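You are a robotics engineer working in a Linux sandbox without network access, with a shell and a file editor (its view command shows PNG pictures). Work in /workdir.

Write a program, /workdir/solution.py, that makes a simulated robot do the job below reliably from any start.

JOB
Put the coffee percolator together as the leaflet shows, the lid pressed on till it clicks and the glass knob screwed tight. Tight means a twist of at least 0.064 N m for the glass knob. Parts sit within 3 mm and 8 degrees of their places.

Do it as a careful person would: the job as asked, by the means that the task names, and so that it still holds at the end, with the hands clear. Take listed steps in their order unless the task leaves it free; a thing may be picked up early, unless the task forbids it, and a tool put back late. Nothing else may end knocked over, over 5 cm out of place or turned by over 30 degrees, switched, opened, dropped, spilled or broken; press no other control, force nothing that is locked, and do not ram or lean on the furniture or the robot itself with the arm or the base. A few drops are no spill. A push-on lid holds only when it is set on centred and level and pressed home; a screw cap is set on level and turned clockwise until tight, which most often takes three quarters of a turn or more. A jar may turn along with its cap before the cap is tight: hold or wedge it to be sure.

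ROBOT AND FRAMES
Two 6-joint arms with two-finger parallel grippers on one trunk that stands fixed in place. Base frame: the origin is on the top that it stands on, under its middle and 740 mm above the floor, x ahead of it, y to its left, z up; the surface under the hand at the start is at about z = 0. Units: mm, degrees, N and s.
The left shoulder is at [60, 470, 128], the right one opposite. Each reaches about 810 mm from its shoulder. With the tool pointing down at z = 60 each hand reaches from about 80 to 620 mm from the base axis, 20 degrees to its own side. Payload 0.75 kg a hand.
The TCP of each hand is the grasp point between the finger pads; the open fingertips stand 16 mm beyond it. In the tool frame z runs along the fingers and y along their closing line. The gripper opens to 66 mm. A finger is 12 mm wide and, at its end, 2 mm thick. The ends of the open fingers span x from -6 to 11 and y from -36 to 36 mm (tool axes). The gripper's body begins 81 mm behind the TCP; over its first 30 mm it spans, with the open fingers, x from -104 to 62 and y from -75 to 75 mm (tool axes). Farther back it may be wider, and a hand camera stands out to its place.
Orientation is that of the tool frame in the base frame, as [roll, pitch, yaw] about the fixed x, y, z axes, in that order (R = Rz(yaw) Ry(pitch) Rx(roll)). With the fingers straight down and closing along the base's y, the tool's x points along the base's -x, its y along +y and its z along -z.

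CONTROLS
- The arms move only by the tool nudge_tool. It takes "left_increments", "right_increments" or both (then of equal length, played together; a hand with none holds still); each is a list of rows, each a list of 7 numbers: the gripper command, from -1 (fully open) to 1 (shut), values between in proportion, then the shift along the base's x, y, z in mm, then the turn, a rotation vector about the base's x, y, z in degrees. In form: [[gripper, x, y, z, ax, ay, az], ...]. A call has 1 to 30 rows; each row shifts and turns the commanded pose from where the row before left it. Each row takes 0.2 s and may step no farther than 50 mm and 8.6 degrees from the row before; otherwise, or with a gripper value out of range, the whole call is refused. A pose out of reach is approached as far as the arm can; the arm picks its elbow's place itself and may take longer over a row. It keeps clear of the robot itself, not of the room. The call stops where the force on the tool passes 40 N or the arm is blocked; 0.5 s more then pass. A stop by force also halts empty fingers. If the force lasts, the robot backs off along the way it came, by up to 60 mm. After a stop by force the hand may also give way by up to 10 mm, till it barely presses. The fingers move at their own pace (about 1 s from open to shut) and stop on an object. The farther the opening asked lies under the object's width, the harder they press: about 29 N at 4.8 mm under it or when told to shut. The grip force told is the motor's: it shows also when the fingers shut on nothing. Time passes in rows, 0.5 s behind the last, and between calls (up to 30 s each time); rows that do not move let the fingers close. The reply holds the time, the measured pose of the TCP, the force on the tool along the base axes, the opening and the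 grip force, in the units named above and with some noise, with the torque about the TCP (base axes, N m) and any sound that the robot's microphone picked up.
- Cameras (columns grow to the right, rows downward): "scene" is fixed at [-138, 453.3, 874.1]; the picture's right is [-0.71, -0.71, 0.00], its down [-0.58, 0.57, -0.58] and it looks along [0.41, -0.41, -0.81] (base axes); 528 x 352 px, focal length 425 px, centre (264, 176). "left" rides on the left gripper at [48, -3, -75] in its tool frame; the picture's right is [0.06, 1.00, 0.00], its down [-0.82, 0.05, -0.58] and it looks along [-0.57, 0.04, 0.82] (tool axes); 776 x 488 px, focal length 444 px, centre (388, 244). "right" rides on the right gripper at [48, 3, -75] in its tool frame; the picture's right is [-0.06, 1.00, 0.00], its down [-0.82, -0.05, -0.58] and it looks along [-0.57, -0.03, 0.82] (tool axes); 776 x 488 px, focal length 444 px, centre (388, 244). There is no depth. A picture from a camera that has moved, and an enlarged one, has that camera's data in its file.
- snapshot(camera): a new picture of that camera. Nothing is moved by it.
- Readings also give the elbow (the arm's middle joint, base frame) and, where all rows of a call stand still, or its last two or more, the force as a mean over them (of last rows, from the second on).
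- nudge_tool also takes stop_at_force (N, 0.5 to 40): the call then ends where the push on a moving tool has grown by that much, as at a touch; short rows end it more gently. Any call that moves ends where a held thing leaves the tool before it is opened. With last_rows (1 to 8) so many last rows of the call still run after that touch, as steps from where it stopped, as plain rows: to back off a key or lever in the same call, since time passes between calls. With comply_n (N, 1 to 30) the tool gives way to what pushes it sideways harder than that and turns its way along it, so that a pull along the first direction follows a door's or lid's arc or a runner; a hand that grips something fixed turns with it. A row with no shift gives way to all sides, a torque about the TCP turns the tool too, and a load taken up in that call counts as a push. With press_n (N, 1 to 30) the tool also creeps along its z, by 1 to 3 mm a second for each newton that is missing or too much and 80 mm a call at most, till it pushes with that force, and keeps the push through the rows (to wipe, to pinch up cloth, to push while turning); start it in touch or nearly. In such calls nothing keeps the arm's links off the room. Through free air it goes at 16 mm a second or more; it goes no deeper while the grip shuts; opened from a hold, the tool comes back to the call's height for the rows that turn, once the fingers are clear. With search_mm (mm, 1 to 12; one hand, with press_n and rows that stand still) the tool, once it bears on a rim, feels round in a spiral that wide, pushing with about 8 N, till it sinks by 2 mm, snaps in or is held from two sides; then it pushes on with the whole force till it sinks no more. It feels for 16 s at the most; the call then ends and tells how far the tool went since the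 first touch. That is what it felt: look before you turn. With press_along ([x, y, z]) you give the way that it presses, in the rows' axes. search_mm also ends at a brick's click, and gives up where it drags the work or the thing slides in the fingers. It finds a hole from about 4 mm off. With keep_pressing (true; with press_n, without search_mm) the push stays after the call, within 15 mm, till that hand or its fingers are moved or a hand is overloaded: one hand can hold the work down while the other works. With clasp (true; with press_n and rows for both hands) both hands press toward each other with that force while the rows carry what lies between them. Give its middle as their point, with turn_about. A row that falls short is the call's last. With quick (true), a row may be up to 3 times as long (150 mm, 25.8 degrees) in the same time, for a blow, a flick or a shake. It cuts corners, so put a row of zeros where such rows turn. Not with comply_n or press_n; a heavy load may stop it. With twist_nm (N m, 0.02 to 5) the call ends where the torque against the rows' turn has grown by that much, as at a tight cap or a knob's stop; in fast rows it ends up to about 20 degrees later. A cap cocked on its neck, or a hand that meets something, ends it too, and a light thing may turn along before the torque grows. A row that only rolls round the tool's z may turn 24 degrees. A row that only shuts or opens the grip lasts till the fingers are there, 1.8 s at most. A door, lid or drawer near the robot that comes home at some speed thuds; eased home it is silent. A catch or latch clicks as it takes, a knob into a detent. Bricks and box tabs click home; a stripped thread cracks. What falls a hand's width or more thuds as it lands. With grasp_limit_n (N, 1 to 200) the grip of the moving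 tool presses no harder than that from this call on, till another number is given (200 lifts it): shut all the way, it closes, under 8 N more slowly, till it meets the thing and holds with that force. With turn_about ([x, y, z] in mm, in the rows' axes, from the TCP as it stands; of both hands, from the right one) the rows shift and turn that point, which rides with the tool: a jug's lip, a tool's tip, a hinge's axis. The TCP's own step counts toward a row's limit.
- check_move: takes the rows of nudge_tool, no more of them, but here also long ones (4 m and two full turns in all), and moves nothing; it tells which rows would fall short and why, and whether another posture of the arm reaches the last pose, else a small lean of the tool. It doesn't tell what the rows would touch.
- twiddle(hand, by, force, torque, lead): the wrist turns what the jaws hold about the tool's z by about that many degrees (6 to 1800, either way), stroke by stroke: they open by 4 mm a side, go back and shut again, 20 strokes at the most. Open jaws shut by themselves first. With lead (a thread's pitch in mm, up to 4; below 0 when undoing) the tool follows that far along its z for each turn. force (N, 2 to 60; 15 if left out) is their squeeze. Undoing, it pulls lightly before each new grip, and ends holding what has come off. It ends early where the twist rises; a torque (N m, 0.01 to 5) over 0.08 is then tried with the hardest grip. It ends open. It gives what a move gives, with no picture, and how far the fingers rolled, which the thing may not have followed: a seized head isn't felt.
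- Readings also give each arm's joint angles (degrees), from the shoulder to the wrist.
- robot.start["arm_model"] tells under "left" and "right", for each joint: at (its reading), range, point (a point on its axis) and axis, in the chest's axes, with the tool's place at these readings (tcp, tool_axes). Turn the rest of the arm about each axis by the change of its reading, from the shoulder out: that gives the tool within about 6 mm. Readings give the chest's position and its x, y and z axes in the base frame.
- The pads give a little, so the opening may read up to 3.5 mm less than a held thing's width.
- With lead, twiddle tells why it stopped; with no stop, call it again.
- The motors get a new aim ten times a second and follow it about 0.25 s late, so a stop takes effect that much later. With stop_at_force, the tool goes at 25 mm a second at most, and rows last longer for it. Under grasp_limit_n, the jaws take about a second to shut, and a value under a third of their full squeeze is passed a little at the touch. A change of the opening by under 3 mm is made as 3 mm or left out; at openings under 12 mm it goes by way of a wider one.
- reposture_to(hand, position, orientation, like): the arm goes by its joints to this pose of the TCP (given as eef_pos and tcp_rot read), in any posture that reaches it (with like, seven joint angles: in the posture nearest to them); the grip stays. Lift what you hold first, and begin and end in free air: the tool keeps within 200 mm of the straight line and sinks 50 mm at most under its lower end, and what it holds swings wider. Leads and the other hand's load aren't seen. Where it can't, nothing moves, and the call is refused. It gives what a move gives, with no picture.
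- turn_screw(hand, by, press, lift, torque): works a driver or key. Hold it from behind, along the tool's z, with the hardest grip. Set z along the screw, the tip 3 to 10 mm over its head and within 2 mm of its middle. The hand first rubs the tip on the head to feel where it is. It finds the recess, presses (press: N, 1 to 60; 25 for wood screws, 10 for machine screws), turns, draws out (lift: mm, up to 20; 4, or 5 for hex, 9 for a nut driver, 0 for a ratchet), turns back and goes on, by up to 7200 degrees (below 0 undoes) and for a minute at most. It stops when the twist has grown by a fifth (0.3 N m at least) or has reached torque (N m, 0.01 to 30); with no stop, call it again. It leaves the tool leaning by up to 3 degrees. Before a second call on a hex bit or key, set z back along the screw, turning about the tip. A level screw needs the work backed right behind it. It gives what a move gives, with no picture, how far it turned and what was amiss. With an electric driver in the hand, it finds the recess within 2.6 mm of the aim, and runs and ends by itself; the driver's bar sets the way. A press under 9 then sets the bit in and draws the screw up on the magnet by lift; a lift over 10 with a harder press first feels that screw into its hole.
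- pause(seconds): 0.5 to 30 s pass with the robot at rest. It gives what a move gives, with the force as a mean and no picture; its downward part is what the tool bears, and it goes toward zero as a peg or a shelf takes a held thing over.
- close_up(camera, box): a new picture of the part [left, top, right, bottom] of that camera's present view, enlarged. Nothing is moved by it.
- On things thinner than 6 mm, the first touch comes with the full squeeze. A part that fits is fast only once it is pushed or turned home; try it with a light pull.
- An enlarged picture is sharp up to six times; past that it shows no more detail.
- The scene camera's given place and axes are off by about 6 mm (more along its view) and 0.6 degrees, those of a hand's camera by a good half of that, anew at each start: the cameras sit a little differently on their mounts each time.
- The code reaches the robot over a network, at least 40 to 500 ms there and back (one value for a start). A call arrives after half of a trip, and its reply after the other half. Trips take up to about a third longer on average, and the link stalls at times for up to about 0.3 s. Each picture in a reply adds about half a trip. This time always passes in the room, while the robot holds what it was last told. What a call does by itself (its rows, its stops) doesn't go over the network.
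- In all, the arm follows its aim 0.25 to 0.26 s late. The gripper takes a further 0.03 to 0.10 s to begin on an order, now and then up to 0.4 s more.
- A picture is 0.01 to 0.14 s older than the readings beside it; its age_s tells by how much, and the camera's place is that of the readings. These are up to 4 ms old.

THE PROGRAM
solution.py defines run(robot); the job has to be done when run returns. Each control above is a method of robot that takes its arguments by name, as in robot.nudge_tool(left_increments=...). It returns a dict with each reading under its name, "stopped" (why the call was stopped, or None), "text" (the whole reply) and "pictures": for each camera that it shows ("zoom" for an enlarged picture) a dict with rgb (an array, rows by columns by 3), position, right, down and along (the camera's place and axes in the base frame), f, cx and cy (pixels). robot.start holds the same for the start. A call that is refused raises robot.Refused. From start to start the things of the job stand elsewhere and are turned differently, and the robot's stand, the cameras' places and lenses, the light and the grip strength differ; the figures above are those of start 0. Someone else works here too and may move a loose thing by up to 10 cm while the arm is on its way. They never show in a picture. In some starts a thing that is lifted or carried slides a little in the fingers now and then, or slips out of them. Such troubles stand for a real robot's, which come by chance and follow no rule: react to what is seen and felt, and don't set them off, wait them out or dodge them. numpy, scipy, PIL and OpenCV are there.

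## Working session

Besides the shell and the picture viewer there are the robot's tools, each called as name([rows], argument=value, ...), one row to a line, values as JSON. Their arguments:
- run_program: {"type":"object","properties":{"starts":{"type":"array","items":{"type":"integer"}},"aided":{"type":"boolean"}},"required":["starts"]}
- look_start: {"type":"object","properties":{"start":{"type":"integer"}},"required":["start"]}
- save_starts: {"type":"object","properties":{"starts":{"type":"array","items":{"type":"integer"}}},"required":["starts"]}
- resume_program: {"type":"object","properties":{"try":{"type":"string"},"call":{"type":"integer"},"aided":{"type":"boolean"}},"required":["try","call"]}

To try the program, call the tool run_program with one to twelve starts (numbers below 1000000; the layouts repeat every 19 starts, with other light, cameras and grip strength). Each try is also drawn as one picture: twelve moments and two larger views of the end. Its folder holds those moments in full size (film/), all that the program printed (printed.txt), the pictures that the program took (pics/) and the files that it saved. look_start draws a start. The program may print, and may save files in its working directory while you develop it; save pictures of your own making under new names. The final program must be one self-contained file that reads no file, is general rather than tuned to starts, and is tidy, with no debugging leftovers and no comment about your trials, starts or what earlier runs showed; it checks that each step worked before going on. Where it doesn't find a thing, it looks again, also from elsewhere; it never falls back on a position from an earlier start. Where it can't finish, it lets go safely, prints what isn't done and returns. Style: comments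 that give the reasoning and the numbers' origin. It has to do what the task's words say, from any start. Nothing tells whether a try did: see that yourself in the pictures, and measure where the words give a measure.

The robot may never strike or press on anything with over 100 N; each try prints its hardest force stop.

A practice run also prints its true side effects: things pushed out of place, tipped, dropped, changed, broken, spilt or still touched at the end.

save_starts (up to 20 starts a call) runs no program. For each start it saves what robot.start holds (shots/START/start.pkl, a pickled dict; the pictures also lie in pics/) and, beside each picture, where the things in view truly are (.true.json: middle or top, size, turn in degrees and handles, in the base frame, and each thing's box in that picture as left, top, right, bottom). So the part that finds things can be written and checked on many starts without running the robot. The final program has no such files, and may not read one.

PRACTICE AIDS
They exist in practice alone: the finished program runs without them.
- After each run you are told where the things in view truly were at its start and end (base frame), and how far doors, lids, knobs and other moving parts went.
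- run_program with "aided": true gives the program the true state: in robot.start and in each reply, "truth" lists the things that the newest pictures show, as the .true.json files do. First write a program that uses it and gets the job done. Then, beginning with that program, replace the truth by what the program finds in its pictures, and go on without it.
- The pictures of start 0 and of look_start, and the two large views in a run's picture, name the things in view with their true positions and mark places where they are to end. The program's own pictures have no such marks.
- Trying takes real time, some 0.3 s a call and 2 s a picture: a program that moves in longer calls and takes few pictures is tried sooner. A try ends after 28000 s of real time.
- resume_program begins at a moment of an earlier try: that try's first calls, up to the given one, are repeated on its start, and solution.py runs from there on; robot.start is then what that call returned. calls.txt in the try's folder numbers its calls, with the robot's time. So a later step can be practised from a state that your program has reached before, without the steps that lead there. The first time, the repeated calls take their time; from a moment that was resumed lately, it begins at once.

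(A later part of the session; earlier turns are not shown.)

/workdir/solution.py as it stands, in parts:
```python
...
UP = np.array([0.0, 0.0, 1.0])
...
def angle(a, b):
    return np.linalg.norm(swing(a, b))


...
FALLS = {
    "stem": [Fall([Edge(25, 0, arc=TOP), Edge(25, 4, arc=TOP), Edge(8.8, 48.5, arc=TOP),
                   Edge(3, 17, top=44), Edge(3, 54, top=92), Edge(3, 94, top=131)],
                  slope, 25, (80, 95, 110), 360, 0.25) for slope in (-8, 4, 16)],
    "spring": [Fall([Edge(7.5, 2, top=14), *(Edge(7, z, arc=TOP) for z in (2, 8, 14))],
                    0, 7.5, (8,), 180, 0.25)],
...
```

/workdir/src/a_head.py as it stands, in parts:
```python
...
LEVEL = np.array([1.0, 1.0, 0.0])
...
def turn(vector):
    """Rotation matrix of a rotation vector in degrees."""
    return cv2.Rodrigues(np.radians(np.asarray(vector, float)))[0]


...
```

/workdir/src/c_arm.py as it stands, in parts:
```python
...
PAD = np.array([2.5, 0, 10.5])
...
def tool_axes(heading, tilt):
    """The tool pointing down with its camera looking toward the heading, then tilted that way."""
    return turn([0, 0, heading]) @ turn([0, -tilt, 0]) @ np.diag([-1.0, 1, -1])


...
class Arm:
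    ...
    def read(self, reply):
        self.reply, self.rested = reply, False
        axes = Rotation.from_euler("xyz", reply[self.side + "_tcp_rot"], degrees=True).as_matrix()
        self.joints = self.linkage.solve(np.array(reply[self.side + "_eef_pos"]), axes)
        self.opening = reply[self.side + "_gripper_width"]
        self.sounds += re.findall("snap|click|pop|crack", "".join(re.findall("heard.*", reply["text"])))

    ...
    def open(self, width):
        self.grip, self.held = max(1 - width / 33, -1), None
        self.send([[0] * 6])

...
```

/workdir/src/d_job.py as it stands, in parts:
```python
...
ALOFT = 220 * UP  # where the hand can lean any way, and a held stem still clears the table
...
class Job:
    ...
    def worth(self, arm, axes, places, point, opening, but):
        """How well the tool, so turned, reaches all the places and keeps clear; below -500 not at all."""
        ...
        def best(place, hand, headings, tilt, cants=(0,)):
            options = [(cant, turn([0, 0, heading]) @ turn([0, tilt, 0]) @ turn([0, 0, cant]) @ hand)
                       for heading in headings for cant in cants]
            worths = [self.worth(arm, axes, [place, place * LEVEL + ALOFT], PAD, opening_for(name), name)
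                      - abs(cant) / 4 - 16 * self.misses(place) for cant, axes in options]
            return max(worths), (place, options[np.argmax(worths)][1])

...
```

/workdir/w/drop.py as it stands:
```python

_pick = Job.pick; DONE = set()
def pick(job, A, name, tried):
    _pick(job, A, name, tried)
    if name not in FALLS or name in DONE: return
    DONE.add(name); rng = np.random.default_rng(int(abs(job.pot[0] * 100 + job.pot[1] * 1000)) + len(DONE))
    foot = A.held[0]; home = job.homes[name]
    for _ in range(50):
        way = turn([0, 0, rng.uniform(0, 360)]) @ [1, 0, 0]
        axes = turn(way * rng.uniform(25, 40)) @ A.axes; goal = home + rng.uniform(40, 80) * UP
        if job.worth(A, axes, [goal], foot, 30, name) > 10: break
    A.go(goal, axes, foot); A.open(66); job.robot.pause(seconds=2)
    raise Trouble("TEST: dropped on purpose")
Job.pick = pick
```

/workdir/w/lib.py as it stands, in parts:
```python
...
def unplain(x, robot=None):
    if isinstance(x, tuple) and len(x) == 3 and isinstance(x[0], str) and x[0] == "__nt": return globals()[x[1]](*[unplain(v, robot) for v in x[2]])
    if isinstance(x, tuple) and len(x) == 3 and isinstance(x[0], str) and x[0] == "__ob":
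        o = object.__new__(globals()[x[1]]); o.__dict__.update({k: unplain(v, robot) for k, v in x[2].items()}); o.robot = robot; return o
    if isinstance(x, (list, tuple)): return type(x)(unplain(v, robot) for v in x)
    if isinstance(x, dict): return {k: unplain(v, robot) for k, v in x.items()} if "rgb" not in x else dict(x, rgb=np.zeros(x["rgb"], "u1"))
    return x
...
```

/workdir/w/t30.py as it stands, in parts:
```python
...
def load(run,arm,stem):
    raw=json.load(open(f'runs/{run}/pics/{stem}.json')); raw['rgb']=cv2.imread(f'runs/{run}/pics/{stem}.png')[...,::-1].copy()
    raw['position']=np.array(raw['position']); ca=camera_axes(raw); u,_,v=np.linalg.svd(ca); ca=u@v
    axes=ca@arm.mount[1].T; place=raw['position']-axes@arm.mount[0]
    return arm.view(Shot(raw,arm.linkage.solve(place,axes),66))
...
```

```bash
cd /workdir; sed -n 360,720p src/d_job.py; cat src/z_dev.py | head -60
```

```text
        hover_over(thing)
        # Only from here can it be told how the part leans.
        thing = self.lying[name] = self.measure(arm, name, thing, 15)
        axes = hover_over(thing)
        self.homes[name] = thing.foot
        tried.append(axes)
        self.lying[name] = self.grasp(arm, name, thing, axes)
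        arm.rise(high[2])

    @staticmethod
    def holding(arm):
        foot, axis = arm.held
        return Sighting(arm.where(foot), arm.axes @ axis, 0, 0)

    def check_hold(self, arm, name):
        """Measure how the part sits in the fingers, where it may have slid."""
        seen = self.holding(arm)
        if name == "stem":
            # The camera looks along the stem, so only the size of its tip shows how far it has slid.
            top = seen.foot + PARTS[name].height * seen.axis
            picture = Picture(arm.shoot(top, 12).raw, *arm.camera(arm.joints))
            tip = fit(picture, SHAPES["tip"], top, seen.axis, 2.5, 0.1, 12)
            if good(tip):
                seen = seen._replace(foot=seen.foot + (tip.foot - top) @ seen.axis * seen.axis)
        # Deep in the pot the stem's foot can't be told from the ring that it goes into.
        if seen.foot[2] > 60:
            seen = (self.sight(arm, name, seen, 5, 0.5 if name == "stem" else 2.0, 2.0, 0.5)
                    or self.sight(arm, name, seen, 12, 8.0, 12.0, 0.4))
        if seen is None:
            raise Trouble(f"the {name} is not seen in the hand")
        place, axes = arm.linkage.pose(arm.joints)
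        arm.held = axes.T @ (seen.foot - place), axes.T @ seen.axis

    def note(self, *what):
        pass

    @staticmethod
    def sight_tip(picture, guess, reach):
        """Where the tip of the standing stem is; None if it is not within reach of the guess."""
        found = [fit(picture, SHAPES["tip"], place, UP, 1.2, 0.1, 0.1)
                 for place in [guess] + candidates(picture, SHAPES["tip"], guess, UP, reach, [0], 3)]
        best = max(found, key=lambda s: s.match * s.seen)
        # In the lid's shadow it is faint; less will do if it is just where it is expected.
        return best.foot if good(best, 0.4 if flat(best.foot - guess) < 4 else 0.5) else None

    def locate(self, arm, name, line):
        """The foot of the line that the held part has to go down, as its own camera has it."""
        held = self.holding(arm)
        if name in ("stem", "knob"):
            under, height = ("pot", 0) if name == "stem" else ("lid", PARTS["lid"].seat)
            picture = arm.look(line + RIM * UP, 70)
            for edge in SHAPES[name]:
                picture.hide(ring(held.foot + edge.z * held.axis, edge.r + 1.5, held.axis))
            seen = fit(picture, SHAPES[under], line + height * UP, UP, 6, 0.3, 3)
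            if good(seen):
                return upright(under, seen).foot - height * UP
        else:
            aside = self.tip * (name == "lid")
            picture = arm.look(line + aside + TIP * UP, 16)
            tip = self.sight_tip(picture, line + aside + TIP * UP, 7)
            if tip is not None:
                return tip - aside - TIP * UP
        raise Trouble(f"the place for the {name} is not where it was")

    def carry(self, arm, name, goal):
        """Bring the held part over the goal, upright; returns the tool's axes for that."""
        foot, axis = arm.held
        # Stand the part upright, then choose how to turn it about the vertical.
        level = turn(swing(arm.axes @ axis, UP)) @ arm.axes
        options = [turn([0, 0, arm.linkage.outward(goal) + aside - bearing(level[:, 1]) + 90]) @ level
                   for aside in ([WOUND] if name == "knob" else [-165, 165])]
        axes = min(options, key=lambda a: abs(arm.linkage.joints(goal - a @ foot, a)[5] - arm.joints[5]))
        here = arm.where(foot) * LEVEL + goal[2] * UP
        back = turn([0, 0, arm.linkage.outward(here) - arm.linkage.outward(goal)])
        arm.go(here, arm.leaning(here, back @ axes, foot), foot)
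        arm.go(goal, arm.leaning(goal, axes, foot), foot)
        return axes

    def hover(self, arm, name, line, axes, height, within):
        """Hold the part upright at this height on the line, which is measured anew."""
        for _ in range(4):
            axes = turn(swing(axes @ arm.held[1], UP)) @ axes
            goal = line + height * UP
            arm.settle(goal, arm.leaning(goal, axes, arm.held[0]), arm.held[0], within, 2)
            self.check_hold(arm, name)
            line = self.locate(arm, name, line)
            self.note(name, "line", line, arm.where(arm.held[0]) - line - height * UP)
            if flat(arm.where(arm.held[0]) - line) < within + 1 and angle(self.holding(arm).axis, UP) < 1.5:
                break
        return line, axes

    def put(self, arm, name):
        part = PARTS[name]
        threaded = name not in ("stem", "lid", "knob")
        line = self.pot + self.tip * threaded
        over = max(part.entry, TIP) + 12
        axes = self.carry(arm, name, line + (over + 8) * UP)
        line, axes = self.hover(arm, name, line, axes, over, 2)
        depth = max(part.entry - 9, part.release)
        for _ in range(5):
            line, axes = self.hover(arm, name, line, axes, part.entry + 6, 0.8)
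            arm.edge(line + depth * UP, arm.held[0], SHOULDER + WRIST, 6)
            self.note(name, "entered", arm.where(arm.held[0]) - line - depth * UP, arm.reply[arm.side + "_wrist_force"])
            # A part that has caught on an edge stays high, or is pushed back in the fingers.
            self.check_hold(arm, name)
            if name == "knob":
                line = self.locate(arm, name, line)
            miss = arm.where(arm.held[0]) - line - depth * UP
            self.note(name, "miss", miss)
            if miss[2] < 4 and (name != "knob" or flat(miss) < 0.9):
                break
        else:
            raise Trouble(f"the {name} doesn't go in")
        if threaded:
            # The stem has 3 mm of play in its well, and goes with the part: leave it in the middle.
            goal = line - self.tip + part.release * UP
            arm.go(goal, axes, arm.held[0], pace=5, stop_at_force=18)
            self.note(name, "down", arm.where(arm.held[0]) - goal, arm.reply[arm.side + "_wrist_force"])
            arm.settle(goal, axes, arm.held[0], 1.0, 3)
        self.on_pot.add(name)
        self.fasten(arm, name, arm.where(arm.held[0])[2] - line[2])

    def clicked(self):
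        """The lid snaps as it goes home, and pops if it comes off again."""
        return [sound for sound in ["pop"] + self.sounds if sound != "crack"][-1] != "pop"

    def fasten(self, arm, name, height):
        """Press the lid home or screw the knob down from this height, and let go of the part."""
        if name in ("lid", "knob"):
            # A lid takes up to about 25 N; no more is used than it needs.
            for force in (10, 16, 22, 30):
                if not self.clicked():
                    arm.press(force)
                    self.note("pressed", force, arm.where(arm.held[0]), arm.reply[arm.side + "_wrist_force"])
            if name == "knob":
                self.tight = self.screw(arm, (height - PARTS[name].seat) / PITCH * 360)
            # Without this the hand would fall by the joints' give as it opens.
            arm.press(1)
        arm.open(PARTS[name].width + 9)
        arm.rise(max(175 - arm.where()[2], 35), pace=12)
        arm.open(66)

    def screw(self, arm, left):
        """One stroke of the wrist toward the thread's end, so many degrees off; True if it is met.

        Pressing wedges the pot on the table, so that it takes over 0.3 N m to turn it along."""
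        force = 12 if left > 20 else 20
        foot, axis = arm.held
        # A knob that has shifted in the fingers is only started, and then gripped anew.
        end = 165 if flat(foot + PARTS["knob"].hold * axis) < 1.5 and flat(axis) < 0.05 else arm.joints[5] + 60
        arm.press(force)
        left = max(left, 0)
        while left > -25 and arm.joints[5] < min(end, 165) - 4:
            before = arm.joints[5]
            twist = arm.press(force, min(30 if left > 70 else 5, end - before))
            left -= max(arm.joints[5] - before, 3)
            self.note("rolled", round(left), twist, arm.reply[arm.side + "_torque"], arm.where(foot))
            # The wrist's own friction scatters by 0.05 N m, so 0.064 is sure only well above that.
            if twist > np.median(self.drag) + 0.19:
                return True
            self.drag.append(twist)
        return False

    def inspect(self, arm, name):
        """Look from above whether the part is seated and fast; a loose lid or knob is worked on."""
        part = PARTS[name]
        seat = self.sight_pot(arm) + part.seat * UP
        seen = self.sight(arm, name, Sighting(seat, UP, 0, 0), 5, 5.0, 2.0, 0.45)
        self.note(name, "seated", seen and (seen.foot - seat, angle(seen.axis, UP), seen.match), self.sounds, self.tight)
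        if seen is None or angle(seen.axis, UP) > 6 or seen.foot[2] - seat[2] > (6 if name == "knob" else 4):
            self.on_pot.discard(name)
            raise Trouble(f"the {name} is not in its seat")
        high = seen.foot[2] - seat[2]
        if name not in ("lid", "knob") or self.clicked() and (name == "lid" or self.tight and high < 0.7):
            return True
        arm.open(66)
        self.grasp(arm, name, upright(name, seen), tool_axes(arm.linkage.outward(seat) + WOUND, part.tilt))
        self.fasten(arm, name, part.seat + high)
        return False

    # -- when something goes wrong

    def plan_overturn(self, arm, name, fall, thing):
        """Where and how to grip a fallen part across its axis, and to leave it on end in the arm's yard.

        For that the tool has to lean far toward the part's head.  Where there is no room for it,
        the part is left on its side instead, to be taken anew."""
        def best(place, hand, headings, tilt, cants=(0,)):
            options = [(cant, turn([0, 0, heading]) @ turn([0, tilt, 0]) @ turn([0, 0, cant]) @ hand)
                       for heading in headings for cant in cants]
            worths = [self.worth(arm, axes, [place, place * LEVEL + ALOFT], PAD, opening_for(name), name)
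                      - abs(cant) / 4 - 16 * self.misses(place) for cant, axes in options]
            return max(worths), (place, options[np.argmax(worths)][1])

        # On its side the stem is to point ahead, to fit the yard; the others point to where the hand has room.
        plans, side = [], FALLS[name][0]
        laid = turn([0, 0, 0 if name == "stem" else -135 * arm.sign]) @ turn([0, -side.slope, 0]) @ [1, 0, 0]
        # Raked over 45 degrees toward the stem's foot, the fingers would meet its collar.
        for hold, roll, rake in product(fall.holds, (0, 180), range(-45, 61, 5)):
            hand = tool_axes(0, 90 - rake) @ turn([0, 0, roll])
            grip = thing.foot + (hold - fall.holds[0]) * thing.axis
            # The fingers' ends are to stay above the table, or the tray that there may be.
            grip[2] = max(grip[2], 10 if flat(grip - arm.yard) < 60 else 13.5)
            first, take = best(grip, hand, bearing(thing.axis) + np.arange(0, 360, fall.alike),
                               angle(thing.axis, UP), (-20, 0, 20) if name == "stem" and grip[2] > 13 else (0,))
            # Left 2.5 mm short of upright and as much too high, it rights itself.
            second, leave = best(arm.yard + (hold + 2.5) * UP, hand, range(0, 360, 15), 150 / hold)
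            plans.append((0.9 * min(first, second) + 0.1 * max(first, second), take, leave))
            goal = arm.yard + (hold - side.holds[0] * LEVEL) * laid + (side.height + 2) * UP
            second, leave = best(goal, hand, [bearing(laid)], angle(laid, UP))
            plans.append((0.9 * min(first, second, 6) + 0.1 * min(first, second), take, leave))
        worth, take, leave = max(plans, key=lambda plan: plan[0])
        self.note("overturn", worth, take[0], -take[1][:, 2], leave[0], -leave[1][:, 2], take[1][2, 0], leave[1][2, 0])
        if worth < -15:
            raise Trouble(f"there is no way to stand the {name} up")
        return take, leave

    def overturn(self, arm, name, take, leave):
        """Grip a part at the first place and axes, turn it well above the table, and leave it at the second."""
        def come_down(place, axes):
            arm.wheel(place * LEVEL + ALOFT, axes)
            arm.go(place + 30 * UP, axes, pace=15)
            arm.settle(place + 30 * UP, axes, PAD, 2, 3)
            arm.go(place + 5 * UP, axes, pace=6)
            arm.settle(place, axes, PAD, 1.5)
            self.note("at", arm.where() - place, arm.joints)

        self.missed.append(take[0])
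        arm.open(opening_for(name))
        come_down(*take)
        self.shut_on(arm, name, take[0], PAD, 5)
        self.missed.clear()
        arm.rise(ALOFT[2] - arm.where()[2], pace=15)
        come_down(*leave)
        arm.open(opening_for(name))
        arm.rise(ALOFT[2] - arm.where()[2], pace=15)
        arm.open(66)
        arm.wheel(leave[0] * LEVEL + ALOFT, tool_axes(arm.linkage.outward(leave[0]), -10))

    def rescue(self, arm, name, shots):
        """Look for a part lying where nothing lay at first, and stand it up; returns close pictures of it."""
        now, then = ([arm.view(shot) for shot in group] for group in (shots, self.at_first[arm.side]))
        home = self.homes[name]
        for picture in then:
            picture.hide(np.r_[ring(home, RADIUS[name] + 4), ring(home + 20 * UP, RADIUS[name] + 4)])
        # Rims and drawings can score as high as the part, but that seldom gets far from where it fell.
        spots = [(s.match * np.exp(-flat(s.foot - fall.holds[0] * s.axis - home) / 400), s.foot)
                 for fall in FALLS[name] for s in search_fallen(now, then, fall, home, 190)]
        for _ in range(5):
            spot = max(spots, key=lambda pair: pair[0] * 0.6 ** self.misses(pair[1]))[1]
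            shots = self.look_closely(arm, name, spot)
            if shots and self.find(name, [(arm, shots)]).match > SURE / 2:
                break
            fallen = measure_fallen([arm.view(shot) for shot in shots], name, spot)
            self.note("fallen", spot, fallen and (fallen[1].foot, bearing(fallen[1].axis), angle(fallen[1].axis, UP), fallen[1].match))
            if fallen is None:
                self.missed.append(spot)
                continue
            print(f"The {name} has fallen over.")
            self.overturn(arm, name, *self.plan_overturn(arm, name, *fallen))
            self.homes[name], spots = arm.yard, [(1, arm.yard + 15 * UP)]
        self.take_station(arm, SURVEY[0])
        return shots

    def set_down(self, arm, name):
        """Put the held part back as it stood."""
        (foot, axis), thing = arm.held, self.lying[name]
        axes = turn(swing(arm.taken @ axis, thing.axis)) @ arm.taken
        above = thing.foot * LEVEL + max(arm.where(foot)[2], 70) * UP
        arm.go(above, arm.leaning(above, axes, foot), foot)
        arm.go(thing.foot + 15 * UP, axes, foot, pace=15)
        arm.settle(thing.foot + 15 * UP, axes, foot, 2, 3)
        arm.edge(thing.foot, foot, SHOULDER + WRIST, 6)
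        arm.open(opening_for(name))
        arm.rise(200 - arm.where()[2], pace=15)

    def get_clear(self, arm, name):
        """Draw the hand straight up; an empty one is opened."""
        if arm.held is not None and arm.opening < PARTS[name].width - 4.5:
            # Lost over the pot, the part may well have slid down into its place.
            if flat(arm.where(arm.held[0]) - self.pot) < 20:
                self.on_pot.add(name)
            arm.held = None
        if arm.held is None or name in self.on_pot:
            arm.open(max(arm.opening, PARTS[name].width + 9))
        arm.rise(200 - arm.where()[2] if arm.held is None else 175 - arm.where(arm.held[0])[2], pace=12)

    def recover(self, arm, name):
        """Get clear, and look anew for whatever may have moved."""
        self.get_clear(arm, name)
        if arm.held is not None:
            # What is held blinds the hand's camera, so it makes way for the other one.
            foot, place = arm.held[0], np.array([220.0, 260 * arm.sign, 175])
            back = turn([0, 0, arm.linkage.outward(place) - arm.linkage.outward(arm.where(foot))])
            arm.go(place, back @ arm.axes, foot)
            self.sight_pot(self.other(arm))
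            self.take_station(self.other(arm), SURVEY[0])
            return
        arm.open(66)
        if name not in self.on_pot:
            self.refind(arm, name)

    def step(self, name):
        """Fit one part, in up to twelve goes."""
        arm, tried, self.missed = self.arms[0], [], []
        upset, failures = name not in self.lying, 0
        for _ in range(12):
            try:
                if upset:
                    self.recover(arm, name)
                    if arm.held is not None and failures > 1:
                        self.set_down(arm, name)
                    upset = False
                if name not in self.on_pot:
                    if arm.held is None:
                        arm, failures = self.arms[int(self.lying[name].foot[1] < self.pot[1])], 0
                        self.pick(arm, name, tried)
                    self.put(arm, name)
                if self.inspect(arm, name):
                    self.take_station(arm, SURVEY[0])
                    return
            except Trouble as trouble:
                print(f"With the {name}: {trouble}.")
                upset, failures = True, failures + 1
                if sum(each.stops for each in self.arms) > 4:
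                    raise Trouble("the arms keep meeting something that is not seen")
        raise Trouble(f"the {name} could not be fitted")

    def let_go(self, name):
        """Leave off: a held part goes back to where it was taken, and the hands draw up."""
        for arm in self.arms:
            try:
                self.get_clear(arm, name)
                if arm.held is not None:
                    self.set_down(arm, name)
            except (Trouble, self.robot.Refused) as trouble:
                print(f"The {arm.side} hand could not get clear: {trouble}.")


def run(robot):
    job, left = Job(robot), list(PARTS)
    try:
        job.survey()
        while left:
            job.step(left[0])
            del left[0]
    except (Trouble, robot.Refused) as trouble:
        job.let_go(left[0])
        print(f"Not done, since {trouble}.  Still to be fitted: {', '.join(left)}.")
    else:
        print("The percolator is put together, the lid clicked home and the knob tight.")


# ---- development layer
import time, pickle, traceback
np.set_printoptions(precision=2, suppress=True, linewidth=170)
DEV = dict(n=0, log=open("log.txt", "w"), tiles=[], truth={}, robot=None, recs=[])
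def dlog(*a):
    print(*a, file=DEV["log"]); DEV["log"].flush()
Job.note = lambda self, *a: dlog("   ", *a)
_fit = fit
def fit(picture, edges, *a, **k):
    s = _fit(picture, edges, *a, **k)
    if hasattr(picture, "fits"): picture.fits.append((edges, s))
    return s
def flush():
    for n, pic, tag in DEV["tiles"]:
        d = pic.rgb.astype("u1").copy()
        cs, _ = cv2.findContours(pic.free, cv2.RETR_LIST, cv2.CHAIN_APPROX_SIMPLE); cv2.drawContours(d, cs, -1, (255, 0, 255), 1)
        best = {}
        for e, s in pic.fits:
            if id(e) not in best or s.match * min(s.seen, .3) > best[id(e)][1].match * min(best[id(e)][1].seen, .3): best[id(e)] = (e, s)
        txt = tag
        for e, s in best.values():
            txt += " %.2f/%.2f" % (s.match, s.seen)
            for p in pic.project(outline(e, s.foot, s.axis, pic.position)[0]):
                if abs(p).max() < 5000: cv2.circle(d, (int((p[0] - .5) * 16), int((p[1] - .5) * 16)), 22, (255, 0, 0), -1, cv2.LINE_AA, 4)
        cv2.putText(d, "%d %s" % (n, txt), (5, 22), 0, .7, (0, 255, 0), 2)
        cv2.imwrite("d%03d.jpg" % n, d[..., ::-1], [1, 85]); dlog("      pic", n, txt)
    DEV["tiles"] = []
_look = Arm.look
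def look(self, *a, **k):
    flush(); shot = self.shoot(*a, **k); pic = self.view(shot); pic.fits = []; DEV["n"] += 1
    DEV["tiles"].append((DEV["n"], pic, self.side[0] + " " + DEV.get("tag", "")))
    DEV["recs"].append(dict(n=DEV["n"], tag=DEV.get("tag", ""), side=self.side, call=DEV["robot"].calls, pos=pic.position, axes=pic.axes, f=pic.f, c=pic.centre,
                            pose=self.linkage.pose(shot.joints), w=shot.opening, fits=pic.fits, held=self.held))
    return pic
Arm.look = look
def plain(x):
    if isinstance(x, tuple) and hasattr(x, "_fields"): return ("__nt", type(x).__name__, [plain(v) for v in x])
    if isinstance(x, (list, tuple)): return type(x)(plain(v) for v in x)
    if isinstance(x, dict): return {k: plain(v) for k, v in x.items() if k != "pictures"} if "rgb" not in x else dict(x, rgb=x["rgb"].shape)
    if isinstance(x, (Arm, Linkage, Job)): return ("__ob", type(x).__name__, {k: plain(v) for k, v in x.__dict__.items() if k != "robot"})
    return x
def unplain(x, robot):
    if isinstance(x, tuple) and len(x) == 3 and isinstance(x[0], str) and x[0] == "__nt": return globals()[x[1]](*[unplain(v, robot) for v in x[2]])
    if isinstance(x, tuple) and len(x) == 3 and isinstance(x[0], str) and x[0] == "__ob":
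        o = object.__new__(globals()[x[1]]); o.__dict__.update({k: unplain(v, robot) for k, v in x[2].items()}); o.robot = robot; return o
    if isinstance(x, (list, tuple)): return type(x)(unplain(v, robot) for v in x)
    if isinstance(x, dict): return {k: unplain(v, robot) for k, v in x.items()} if "rgb" not in x else dict(x, rgb=np.zeros(x["rgb"], "u1"))
    return x
def dump(job, nm, a):
    if nm != "survey": pickle.dump(plain(job), open("s%04d_%s_%s.pkl" % (DEV["robot"].calls, nm, "".join(x for x in a if isinstance(x, str))), "wb"))
def wrap_step(cls, nm):
    f = getattr(cls, nm)
    def g(self, *a, **k):
        flush(); dump(self, nm, a); names = [x for x in a if isinstance(x, str)]; old = DEV.get("tag", ""); DEV["tag"] = nm + " " + " ".join(names)
        dlog("==", DEV["tag"], "call", DEV["robot"].calls, "t", self.arms[0].reply["clock"], self.arms[1].reply["clock"], "cpu %.0f" % time.process_time())
        try: return f(self, *a, **k)
        except Trouble as t:
            flush(); dlog("!! ", DEV["tag"], t); raise
```

```bash
cd /workdir; cat w/t36.py; time python3 w/t36.py 2>&1 | tail -40
```

```text
exec(open('/workdir/w/lib.py').read())
Job.note=lambda self,*a: print('   ',*[np.round(x,2) if not isinstance(x,str) else x for x in a])
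for run,name,k,foot,h,t in [('034_start30','stem',0,[283.9,37.3,13.6],-87,100),('034_start30','stem',0,[345,450,14],0,99),('034_start30','stem',0,[345,450,14],25,99),('034_start4','stem',0,[357,101.6,11],-103.5,100),('034_start4','stem',0,[345,450,14],-20,99),('033_start0','stem',2,[428.8,180,57],-15,70),('033_start3','stem',0,[343.6,99.3,16],-57,100),('033_start5','stem',0,[347.9,40.4,16],-63,100),('034_start27','spring',0,[325,140.6,8],43,88),('034_start30','spring',0,[134,130,12],74,90),('034_start30','spring',0,[345,450,7],45,90),('032_start4','knob',0,[263,-381.3,15.8],154,101),('032_start4','knob',0,[345,-450,15.8],135,101),('032_start4','knob',0,[345,-450,15.8],-90,101),('032_start4','knob',2,[250,-300,20],0,180),('032_start4','knob',1,[250,-300,20],30,140)]:
    job=unplain(pickle.load(open(sorted(glob.glob(f'runs/{run}/s*_rescue_{name}.pkl'))[0],'rb'))); arm=job.arms[int(foot[1]<0)]
    for a in job.arms: a.yard=a.linkage.shoulder*LEVEL+[285,-20*a.sign,0]
    job.missed=[]
    thing=Sighting(np.array(foot,float),turn([0,0,h])@turn([0,t,0])@UP,1,1); t0=time.time(); print(run,name,h,t,end='')
    try: job.plan_overturn(arm,name,FALLS[name][k],thing)
    except Trouble as e: print(e)
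034_start30 stem -87 100    overturn -5.91 [283.9  37.3  13.6] [0.26 0.45 0.86] [345.   450.    15.87] [-0.45 -0.    0.89] -0.39 -0.45
034_start30 stem 0 99    overturn 20.11 [359.82 450.    11.65] [ 0.41 -0.    0.91] [345.  450.   97.5] [-0.48 -0.83  0.29] 0.41 -0.96
034_start30 stem 25 99    overturn 8.4 [345. 450.  14.] [0.44 0.2  0.87] [345.  450.   82.5] [-0.66 -0.66  0.37] -0.48 0.93
034_start4 stem -103.5 100    overturn 7.25 [357.  101.6  13.5] [0.08 0.33 0.94] [345.   450.    15.87] [-0.37 -0.    0.93] 0.34 0.37
034_start4 stem -20 99    overturn 31.47 [345. 450.  14.] [ 0.38 -0.14  0.91] [345.  450.   82.5] [-0.25 -0.92  0.29] 0.41 -0.96
033_start0 stem -15 70    overturn 4.17 [428.8 180.   57. ] [-0.41  0.11  0.91] [345.   450.    15.87] [ 0.05 -0.    1.  ] -0.42 0.05
033_start3 stem -57 100    overturn -4.05 [343.6  99.3  16. ] [-0.23  0.35  0.91] [345.   450.    15.87] [-0.45 -0.    0.89] -0.42 -0.45
033_start5 stem -63 100    overturn -9.68 [347.9  40.4  16. ] [-0.34 -0.06  0.94] [345.   450.    15.87] [-0.12 -0.    0.99] -0.07 -0.12
034_start27 spring 43 88    overturn 20.62 [325.  140.6  13.5] [0.45 0.42 0.79] [345.  450.   10.5] [ 0.37 -0.37  0.85] -0.62 0.52
034_start30 spring 74 90    overturn 24.92 [134.  130.   13.5] [0.12 0.41 0.91] [345.  450.   10.5] [-0.51 -0.51  0.69] 0.42 -0.72
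034_start30 spring 45 90    overturn 21.64 [345. 450.  10.] [-0.54 -0.54  0.64] [345.  450.   10.5] [-0.26 -0.26  0.93] -0.77 0.36
032_start4 knob 154 101    overturn 8.33 [ 263.  -381.3   15.8] [-0.02  0.01  1.  ] [ 345.   -450.     18.34] [ 0.01 -0.01  1.  ] 0.02 -0.02
032_start4 knob 135 101    overturn 21.92 [ 345.  -450.    15.8] [-0.55  0.55  0.63] [ 345.  -450.    19.5] [0.   0.66 0.75] -0.78 0.66
032_start4 knob -90 101    overturn 7.6 [ 345.  -450.    15.8] [-0.    0.07  1.  ] [ 345.   -450.     18.34] [ 0.07 -0.07  0.99] -0.07 -0.1
032_start4 knob 0 180    overturn -33.09 [ 250. -300.   20.] [ 0.71 -0.41  0.57] [ 345.   -450.     18.34] [ 0.31 -0.31  0.9 ] -0.82 0.44
there is no way to stand the knob up
032_start4 knob 30 140    overturn 8.33 [ 250. -300.   20.] [0.56 0.32 0.77] [ 345.   -450.     18.34] [ 0.01 -0.01  1.  ] 0.64 -0.02
real	0m34.359s
user	0m34.204s
sys	0m0.086s
```

```bash
cd /workdir; cat > w/t37.py <<'E'
exec(open('/workdir/w/lib.py').read())
job=unplain(pickle.load(open(sorted(glob.glob('runs/032_start4/s*_rescue_knob.pkl'))[0],'rb'))); arm=job.arms[1]; job.missed=[]
print(job.pot, {k:v.foot for k,v in job.lying.items()}, job.on_pot, job.front)
name='knob'
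for grip in ([250,-300,20.],[345,-450,15.],[250,-200,20.],[150,-250,20]):
  grip=np.array(grip,float)
  for rake in (-70,-60,-50,-45,-35):
    o=[]
    for roll in (0,180):
        hand=tool_axes(0,90-rake)@turn([0,0,roll])
        w=[job.worth(arm,turn([0,0,h])@turn([0,180,0])@hand,[grip,grip*LEVEL+ALOFT],PAD,58,name) for h in range(0,360,30)]
        o.append((round(max(w),1),30*int(np.argmax(w))))
    print(grip,rake,o)
E
python3 w/t37.py
```

```text
[292.82 -18.16   0.  ] {'lid': array([ 335.47, -196.95,    4.77]), 'spreader': array([332.99, 300.99,   3.76]), 'basket': array([ 204.58, -207.27,    4.5 ]), 'filter': array([223.05, 299.97,   4.18]), 'stem': array([376.4 , 210.97,   6.52]), 'knob': array([ 233.01, -333.29,    0.94]), 'spring': array([190.64, 247.45,   5.01])} {'lid', 'stem', 'spring', 'spreader', 'basket', 'filter'} 378.9581950265901
[ 250. -300.   20.] -70 [(np.float64(35.9), 30), (np.float64(35.5), 0)]
[ 250. -300.   20.] -60 [(np.float64(35.4), 0), (np.float64(35.3), 0)]
[ 250. -300.   20.] -50 [(np.float64(32.2), 0), (np.float64(34.6), 330)]
[ 250. -300.   20.] -45 [(np.float64(-1029.0), 30), (np.float64(34.5), 330)]
[ 250. -300.   20.] -35 [(np.float64(-1283.4), 0), (np.float64(32.7), 330)]
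[ 345. -450.   15.] -70 [(np.float64(34.7), 90), (np.float64(35.6), 180)]
[ 345. -450.   15.] -60 [(np.float64(34.3), 90), (np.float64(34.9), 60)]
[ 345. -450.   15.] -50 [(np.float64(28.8), 90), (np.float64(34.0), 90)]
[ 345. -450.   15.] -45 [(np.float64(-1083.5), 90), (np.float64(33.9), 90)]
[ 345. -450.   15.] -35 [(np.float64(-1338.2), 120), (np.float64(29.6), 90)]
[ 250. -200.   20.] -70 [(np.float64(34.9), 270), (np.float64(21.4), 270)]
[ 250. -200.   20.] -60 [(np.float64(34.0), 300), (np.float64(33.7), 270)]
[ 250. -200.   20.] -50 [(np.float64(30.7), 300), (np.float64(31.9), 270)]
[ 250. -200.   20.] -45 [(np.float64(-1031.7), 300), (np.float64(33.2), 300)]
[ 250. -200.   20.] -35 [(np.float64(-1285.6), 300), (np.float64(31.2), 300)]
[ 150. -250.   20.] -70 [(np.float64(35.8), 60), (np.float64(35.6), 30)]
[ 150. -250.   20.] -60 [(np.float64(35.0), 120), (np.float64(35.1), 30)]
[ 150. -250.   20.] -50 [(np.float64(32.1), 120), (np.float64(34.7), 0)]
[ 150. -250.   20.] -45 [(np.float64(-1030.1), 120), (np.float64(34.4), 0)]
[ 150. -250.   20.] -35 [(np.float64(-1283.8), 120), (np.float64(32.3), 150)]
```

```bash
cd /workdir; python3 - <<'E'
p='src/d_job.py'; s=open(p).read()
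old=s[s.index("        # On its side the stem is to point ahead"):s.index("        # Raked over 45 degrees")]
new='''        # On its side the stem is to point ahead, to fit the yard.  The others point to where the hand
        # has room, or as a last resort the other way.  Each heading has a most that it can be worth.
        plans, side = [], FALLS[name][0]
        lays = [(0, 6)] if name == "stem" else [(-135 * arm.sign, 6), (45 * arm.sign, -10)]
'''
s=s.replace(old,new)
old=s[s.index("            goal = arm.yard + (hold - side.holds[0] * LEVEL)"):s.index("        worth, take, leave = max(plans")]
new='''            for heading, most in lays:
                laid = turn([0, 0, heading]) @ turn([0, -side.slope, 0]) @ [1, 0, 0]
                goal = arm.yard + (hold - side.holds[0] * LEVEL) * laid + (side.height + 2) * UP
                second, leave = best(goal, hand, [heading], angle(laid, UP))
                plans.append((0.9 * min(first, second, most) + 0.1 * min(first, second), take, leave))
'''
s=s.replace(old,new)
open(p,'w').write(s)
E
w/mk.sh; sed -i "s/('032_start4','knob',0,\[345,-450,15.8\],-90,101)/('032_start4','knob',0,[345,-450,15.8],-45,101)/" w/t36.py; python3 w/t36.py 2>&1 | tail -8; cat w/drop.py >> solution.py
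```

```text
1603 solution.py
034_start27 spring 43 88    overturn 20.62 [325.  140.6  13.5] [0.45 0.42 0.79] [345.  450.   10.5] [ 0.37 -0.37  0.85] -0.62 0.52
034_start30 spring 74 90    overturn 24.92 [134.  130.   13.5] [0.12 0.41 0.91] [345.  450.   10.5] [-0.51 -0.51  0.69] 0.42 -0.72
034_start30 spring 45 90    overturn 21.64 [345. 450.  10.] [-0.54 -0.54  0.64] [345.  450.   10.5] [-0.26 -0.26  0.93] -0.77 0.36
032_start4 knob 154 101    overturn 8.33 [ 263.  -381.3   15.8] [-0.02  0.01  1.  ] [ 345.   -450.     18.34] [ 0.01 -0.01  1.  ] 0.02 -0.02
032_start4 knob 135 101    overturn 21.92 [ 345.  -450.    15.8] [-0.55  0.55  0.63] [ 345.  -450.    19.5] [0.   0.66 0.75] -0.78 0.66
032_start4 knob -45 101    overturn 6.24 [ 345.  -450.    15.8] [-0.17  0.17  0.97] [ 345.   -450.     18.34] [ 0.19 -0.19  0.96] -0.24 -0.28
032_start4 knob 0 180    overturn -7.04 [ 250. -300.   20.] [ 0.71 -0.41  0.57] [ 345.   -450.     18.34] [-0.31  0.31  0.9 ] -0.82 0.44
032_start4 knob 30 140    overturn 8.33 [ 250. -300.   20.] [0.56 0.32 0.77] [ 345.   -450.     18.34] [ 0.01 -0.01  1.  ] 0.64 -0.02
```

run_program(starts=[0,7,27,30,5,28])

```text
start 0: the program ran to its end; ended at 3137 s after 1417 calls; force stops 0; side effects: none; picture: runs/035_start0/film.png
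truly, at the start (base frame, mm): percolator pot middle [200.0, 15.0, 68.0], turned -92.0 degrees; pump stem middle [349.0, 201.0, 73.0], turned -91.0 degrees; coil spring middle [294.0, 213.0, 13.0], turned 109.0 degrees; coffee basket middle [169.0, -176.0, 26.0], turned -34.0 degrees; mesh filter middle [184.0, 244.0, 13.0], turned -84.0 degrees; water spreader middle [300.0, 289.0, 15.0], turned -91.0 degrees; percolator lid middle [307.0, -220.0, 21.0], turned -90.0 degrees; glass knob middle [174.0, -338.0, 16.0], turned -144.0 degrees; pump tray middle [264.0, 252.0, 7.0], turned -91.0 degrees; basket tray middle [245.0, -220.0, 6.0], turned -90.0 degrees; percolator leaflet middle [531.0, 12.0, 133.0], turned -94.0 degrees
truly, at the end (base frame, mm): percolator pot middle [200.0, 17.0, 68.0], turned -92.0 degrees; percolator lid middle [200.0, 23.0, 143.0], turned 178.0 degrees; glass knob middle [175.0, -371.0, 17.0], turned 143.0 degrees; pump tray middle [264.0, 252.0, 7.0], turned -91.0 degrees; basket tray middle [245.0, -220.0, 6.0], turned -90.0 degrees
With the stem: TEST: dropped on purpose.
With the spring: TEST: dropped on purpose.
The spring has fallen over.
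With the knob: TEST: dropped on purpose.
The knob has fallen over.
With the knob: the hand stays 38 mm off the knob.
The knob has fallen over.
With the knob: there is no way to stand the knob up.
The knob has fallen over.
With the knob: there is no way to stand the knob up.
The knob has fallen over.
With the knob: there is no way to stand the knob up.
The knob has fallen over.
With the knob: there is no way to stand the knob up.
The knob has fallen over.
With the knob: there is no way to stand the knob up.
The knob has fallen over.
With the knob: there is no way to stand the knob up.
The knob has fallen over.
With the knob: there is no way to stand the knob up.
The knob has fallen over.
With the knob: there is no way to stand the knob up.
The knob has fallen over.
With the knob: there is no way to stand the knob up.
The knob has fallen over.
With the knob: there is no way to stand the knob up.
Not done, since the knob could not be fitted.  Still to be fitted: knob.

start 7: the program ran to its end; ended at 1763 s after 853 calls; force stops 0; side effects: none; picture: runs/035_start7/film.png
truly, at the start (base frame, mm): percolator pot middle [208.0, -52.0, 68.0], turned -91.0 degrees; pump stem middle [330.0, 152.0, 73.0], turned -89.0 degrees; coffee basket middle [172.0, -238.0, 26.0], turned -90.0 degrees; mesh filter middle [167.0, 174.0, 13.0], turned -18.0 degrees; water spreader middle [278.0, 238.0, 15.0], turned -89.0 degrees; percolator lid middle [320.0, -254.0, 21.0], turned 2.0 degrees; glass knob middle [302.0, -388.0, 16.0], turned -109.0 degrees; pump tray middle [244.0, 200.0, 7.0], turned -89.0 degrees; percolator leaflet middle [530.0, -60.0, 133.0], turned -95.0 degrees; basket tray middle [245.0, -270.0, 6.0], turned -90.0 degrees
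truly, at the end (base frame, mm): percolator pot middle [206.0, -49.0, 68.0], turned -96.0 degrees; water spreader middle [207.0, -43.0, 119.0], turned 119.0 degrees; percolator lid middle [207.0, -42.0, 143.0], turned -87.0 degrees; glass knob middle [207.0, -42.0, 169.0], turned -18.0 degrees; pump tray middle [244.0, 200.0, 7.0], turned -89.0 degrees; basket tray middle [245.0, -270.0, 6.0], turned -90.0 degrees
truly, parts that move: blender speed dial turns from 0 (shut) to 120 (open) degrees: 0 at the start, 0 to 0 on the way, 0 at the end
With the stem: TEST: dropped on purpose.
With the spring: TEST: dropped on purpose.
The spring has fallen over.
With the lid: the lid is not where it was.
With the knob: TEST: dropped on purpose.
The knob has fallen over.
The knob has fallen over.
The knob has fallen over.
The percolator is put together, the lid clicked home and the knob tight.

start 27: the program ran to its end; ended at 3391 s after 1466 calls; force stops 0; side effects: none; picture: runs/035_start27/film.png
truly, at the start (base frame, mm): percolator pot middle [308.0, -41.0, 68.0], turned 50.0 degrees; pump stem middle [387.0, 159.0, 73.0], turned -93.0 degrees; coil spring middle [317.0, 167.0, 13.0], turned -150.0 degrees; coffee basket middle [197.0, -264.0, 26.0], turned -169.0 degrees; mesh filter middle [231.0, 248.0, 13.0], turned -93.0 degrees; water spreader middle [341.0, 249.0, 15.0], turned -93.0 degrees; percolator lid middle [338.0, -277.0, 21.0], turned -86.0 degrees; glass knob middle [261.0, -393.0, 18.0], turned 7.0 degrees; pump tray middle [304.0, 212.0, 7.0], turned -93.0 degrees; basket tray middle [276.0, -281.0, 6.0], turned -86.0 degrees; percolator leaflet middle [568.0, 57.0, 133.0], turned -91.0 degrees
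truly, at the end (base frame, mm): percolator pot middle [309.0, -39.0, 68.0], turned 50.0 degrees; water spreader middle [305.0, -44.0, 119.0], turned 121.0 degrees; percolator lid middle [305.0, -44.0, 143.0], turned 164.0 degrees; glass knob middle [227.0, -570.0, 16.0], turned -122.0 degrees; pump tray middle [304.0, 212.0, 7.0], turned -93.0 degrees; basket tray middle [276.0, -281.0, 6.0], turned -86.0 degrees; breakfast plate middle [295.0, 730.0, 196.0], turned 0.0 degrees
With the stem: TEST: dropped on purpose.
With the spring: the spring is not where it was.
With the spring: TEST: dropped on purpose.
With the knob: TEST: dropped on purpose.
With the knob: the knob is not where it was.
With the knob: the knob is not where it was.
With the knob: the knob is not where it was.
With the knob: the knob is not where it was.
With the knob: the knob is not where it was.
With the knob: the knob is not to be found.
With the knob: the knob is not where it was.
With the knob: the knob is not where it was.
With the knob: the knob is not where it was.
With the knob: the knob is not where it was.
With the knob: the knob is not where it was.
Not done, since the knob could not be fitted.  Still to be fitted: knob.

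start 30: the program ran to its end; ended at 2977 s after 1424 calls; force stops 0; side effects: none; picture: runs/035_start30/film.png
truly, at the start (base frame, mm): percolator pot middle [176.0, -34.0, 68.0], turned -51.0 degrees; pump stem middle [280.0, 140.0, 73.0], turned -90.0 degrees; coil spring middle [148.0, 134.0, 13.0], turned 119.0 degrees; coffee basket middle [122.0, -238.0, 26.0], turned -90.0 degrees; mesh filter middle [120.0, 222.0, 13.0], turned -90.0 degrees; water spreader middle [230.0, 228.0, 15.0], turned -90.0 degrees; percolator lid middle [261.0, -249.0, 21.0], turned -177.0 degrees; glass knob middle [196.0, -387.0, 16.0], turned 126.0 degrees; percolator leaflet middle [457.0, -16.0, 133.0], turned -88.0 degrees; pump tray middle [195.0, 190.0, 7.0], turned -90.0 degrees; basket tray middle [195.0, -270.0, 6.0], turned -90.0 degrees
truly, at the end (base frame, mm): percolator pot middle [175.0, -34.0, 68.0], turned -51.0 degrees; percolator lid middle [171.0, -28.0, 143.0], turned -148.0 degrees; glass knob middle [192.0, -423.0, 17.0], turned -155.0 degrees; pump tray middle [195.0, 190.0, 7.0], turned -90.0 degrees; basket tray middle [195.0, -270.0, 6.0], turned -90.0 degrees; percolator leaflet middle [457.0, -16.0, 133.0], turned -88.0 degrees
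With the stem: TEST: dropped on purpose.
With the spring: TEST: dropped on purpose.
The spring has fallen over.
With the knob: TEST: dropped on purpose.
The knob has fallen over.
With the knob: there is no way to stand the knob up.
The knob has fallen over.
With the knob: there is no way to stand the knob up.
The knob has fallen over.
With the knob: there is no way to stand the knob up.
The knob has fallen over.
With the knob: there is no way to stand the knob up.
The knob has fallen over.
With the knob: there is no way to stand the knob up.
The knob has fallen over.
With the knob: there is no way to stand the knob up.
The knob has fallen over.
With the knob: there is no way to stand the knob up.
The knob has fallen over.
With the knob: there is no way to stand the knob up.
The knob has fallen over.
With the knob: there is no way to stand the knob up.
The knob has fallen over.
With the knob: there is no way to stand the knob up.
The knob has fallen over.
With the knob: there is no way to stand the knob up.
Not done, since the knob could not be fitted.  Still to be fitted: knob.

start 5: the program ran to its end; ended at 3221 s after 1113 calls; force stops 0; side effects: none; picture: runs/035_start5/film.png
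truly, at the start (base frame, mm): percolator pot middle [178.0, -54.0, 68.0], turned 21.0 degrees; pump stem middle [283.0, 142.0, 73.0], turned -88.0 degrees; coil spring middle [161.0, 141.0, 13.0], turned 87.0 degrees; coffee basket middle [129.0, -236.0, 26.0], turned -92.0 degrees; mesh filter middle [121.0, 219.0, 13.0], turned -88.0 degrees; water spreader middle [231.0, 229.0, 15.0], turned -88.0 degrees; percolator lid middle [277.0, -253.0, 21.0], turned -72.0 degrees; glass knob middle [120.0, -327.0, 21.0], turned -75.0 degrees; percolator leaflet middle [475.0, 57.0, 133.0], turned -93.0 degrees; pump tray middle [197.0, 189.0, 7.0], turned -88.0 degrees; basket tray middle [201.0, -271.0, 6.0], turned -92.0 degrees
truly, at the end (base frame, mm): percolator pot middle [178.0, -60.0, 68.0], turned 21.0 degrees; pump stem middle [420.0, 446.0, 15.0], turned -82.0 degrees; coil spring middle [36.0, 156.0, 7.0], turned 25.0 degrees; coffee basket middle [129.0, -236.0, 26.0], turned -92.0 degrees; mesh filter middle [184.0, 132.0, 13.0], turned -116.0 degrees; water spreader middle [272.0, 133.0, 15.0], turned -90.0 degrees; percolator lid middle [277.0, -253.0, 21.0], turned -72.0 degrees; glass knob middle [120.0, -327.0, 21.0], turned -75.0 degrees; pump tray middle [273.0, 90.0, 7.0], turned -90.0 degrees; basket tray middle [201.0, -271.0, 6.0], turned -92.0 degrees; percolator leaflet middle [510.0, 55.0, 133.0], turned -93.0 degrees
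With the stem: TEST: dropped on purpose.
The stem has fallen over.
With the stem: the left arm was stopped: stopped in row 8 (left hand): the held thing left the tool; the commanded pose is now the measured one.
With the stem: the stem is not to be found.
The stem has fallen over.
With the stem: the left arm was stopped: stopped in row 15 (left hand): the held thing left the tool; the commanded pose is now the measured one.
The stem has fallen over.
With the stem: the left arm was stopped: stopped in row 21 (left hand): the held thing left the tool; the commanded pose is now the measured one.
The stem has fallen over.
With the stem: the left arm was stopped: stopped in row 15 (left hand): the held thing left the tool; the commanded pose is now the measured one.
The stem has fallen over.
With the stem: the hand stays 5 mm off the stem.
The stem has fallen over.
With the stem: the left arm was stopped: stopped in row 18 (left hand): the held thing left the tool; the commanded pose is now the measured one.
The stem has fallen over.
With the stem: the left arm was stopped: stopped in row 13 (left hand): the held thing left the tool; the commanded pose is now the measured one.
The stem has fallen over.
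With the stem: the grip on the stem is 3.4 mm wide.
The stem has fallen over.
With the stem: the left arm was stopped: stopped in row 17 (left hand): the held thing left the tool; the commanded pose is now the measured one.
The stem has fallen over.
With the stem: the grip on the stem is 3.4 mm wide.
Not done, since the stem could not be fitted.  Still to be fitted: stem, spring, basket, filter, spreader, lid, knob.

start 28: the program ran to its end; ended at 1975 s after 867 calls; force stops 0; side effects: none; picture: runs/035_start28/film.png
truly, at the start (base frame, mm): percolator pot middle [170.0, 14.0, 68.0], turned -102.0 degrees; pump stem middle [348.0, 209.0, 73.0], turned -86.0 degrees; coil spring middle [300.0, 182.0, 13.0], turned -19.0 degrees; coffee basket middle [169.0, -204.0, 26.0], turned -88.0 degrees; mesh filter middle [192.0, 209.0, 13.0], turned 90.0 degrees; water spreader middle [292.0, 293.0, 15.0], turned -86.0 degrees; percolator lid middle [305.0, -231.0, 21.0], turned -88.0 degrees; glass knob middle [204.0, -306.0, 21.0], turned -61.0 degrees; pump tray middle [260.0, 253.0, 7.0], turned -86.0 degrees; percolator leaflet middle [530.0, 35.0, 133.0], turned -86.0 degrees; basket tray middle [243.0, -233.0, 6.0], turned -88.0 degrees
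truly, at the end (base frame, mm): percolator pot middle [168.0, 17.0, 68.0], turned -105.0 degrees; water spreader middle [170.0, 22.0, 119.0], turned 129.0 degrees; percolator lid middle [170.0, 23.0, 143.0], turned 73.0 degrees; glass knob middle [170.0, 23.0, 169.0], turned -127.0 degrees; basket tray middle [243.0, -234.0, 6.0], turned -88.0 degrees; pump tray middle [260.0, 252.0, 7.0], turned -86.0 degrees
With the stem: TEST: dropped on purpose.
With the spring: TEST: dropped on purpose.
The spring has fallen over.
With the spring: the grip on the spring is 0.0 mm wide.
The spring has fallen over.
With the knob: TEST: dropped on purpose.
The knob has fallen over.
The knob has fallen over.
The percolator is put together, the lid clicked home and the knob tight.
```

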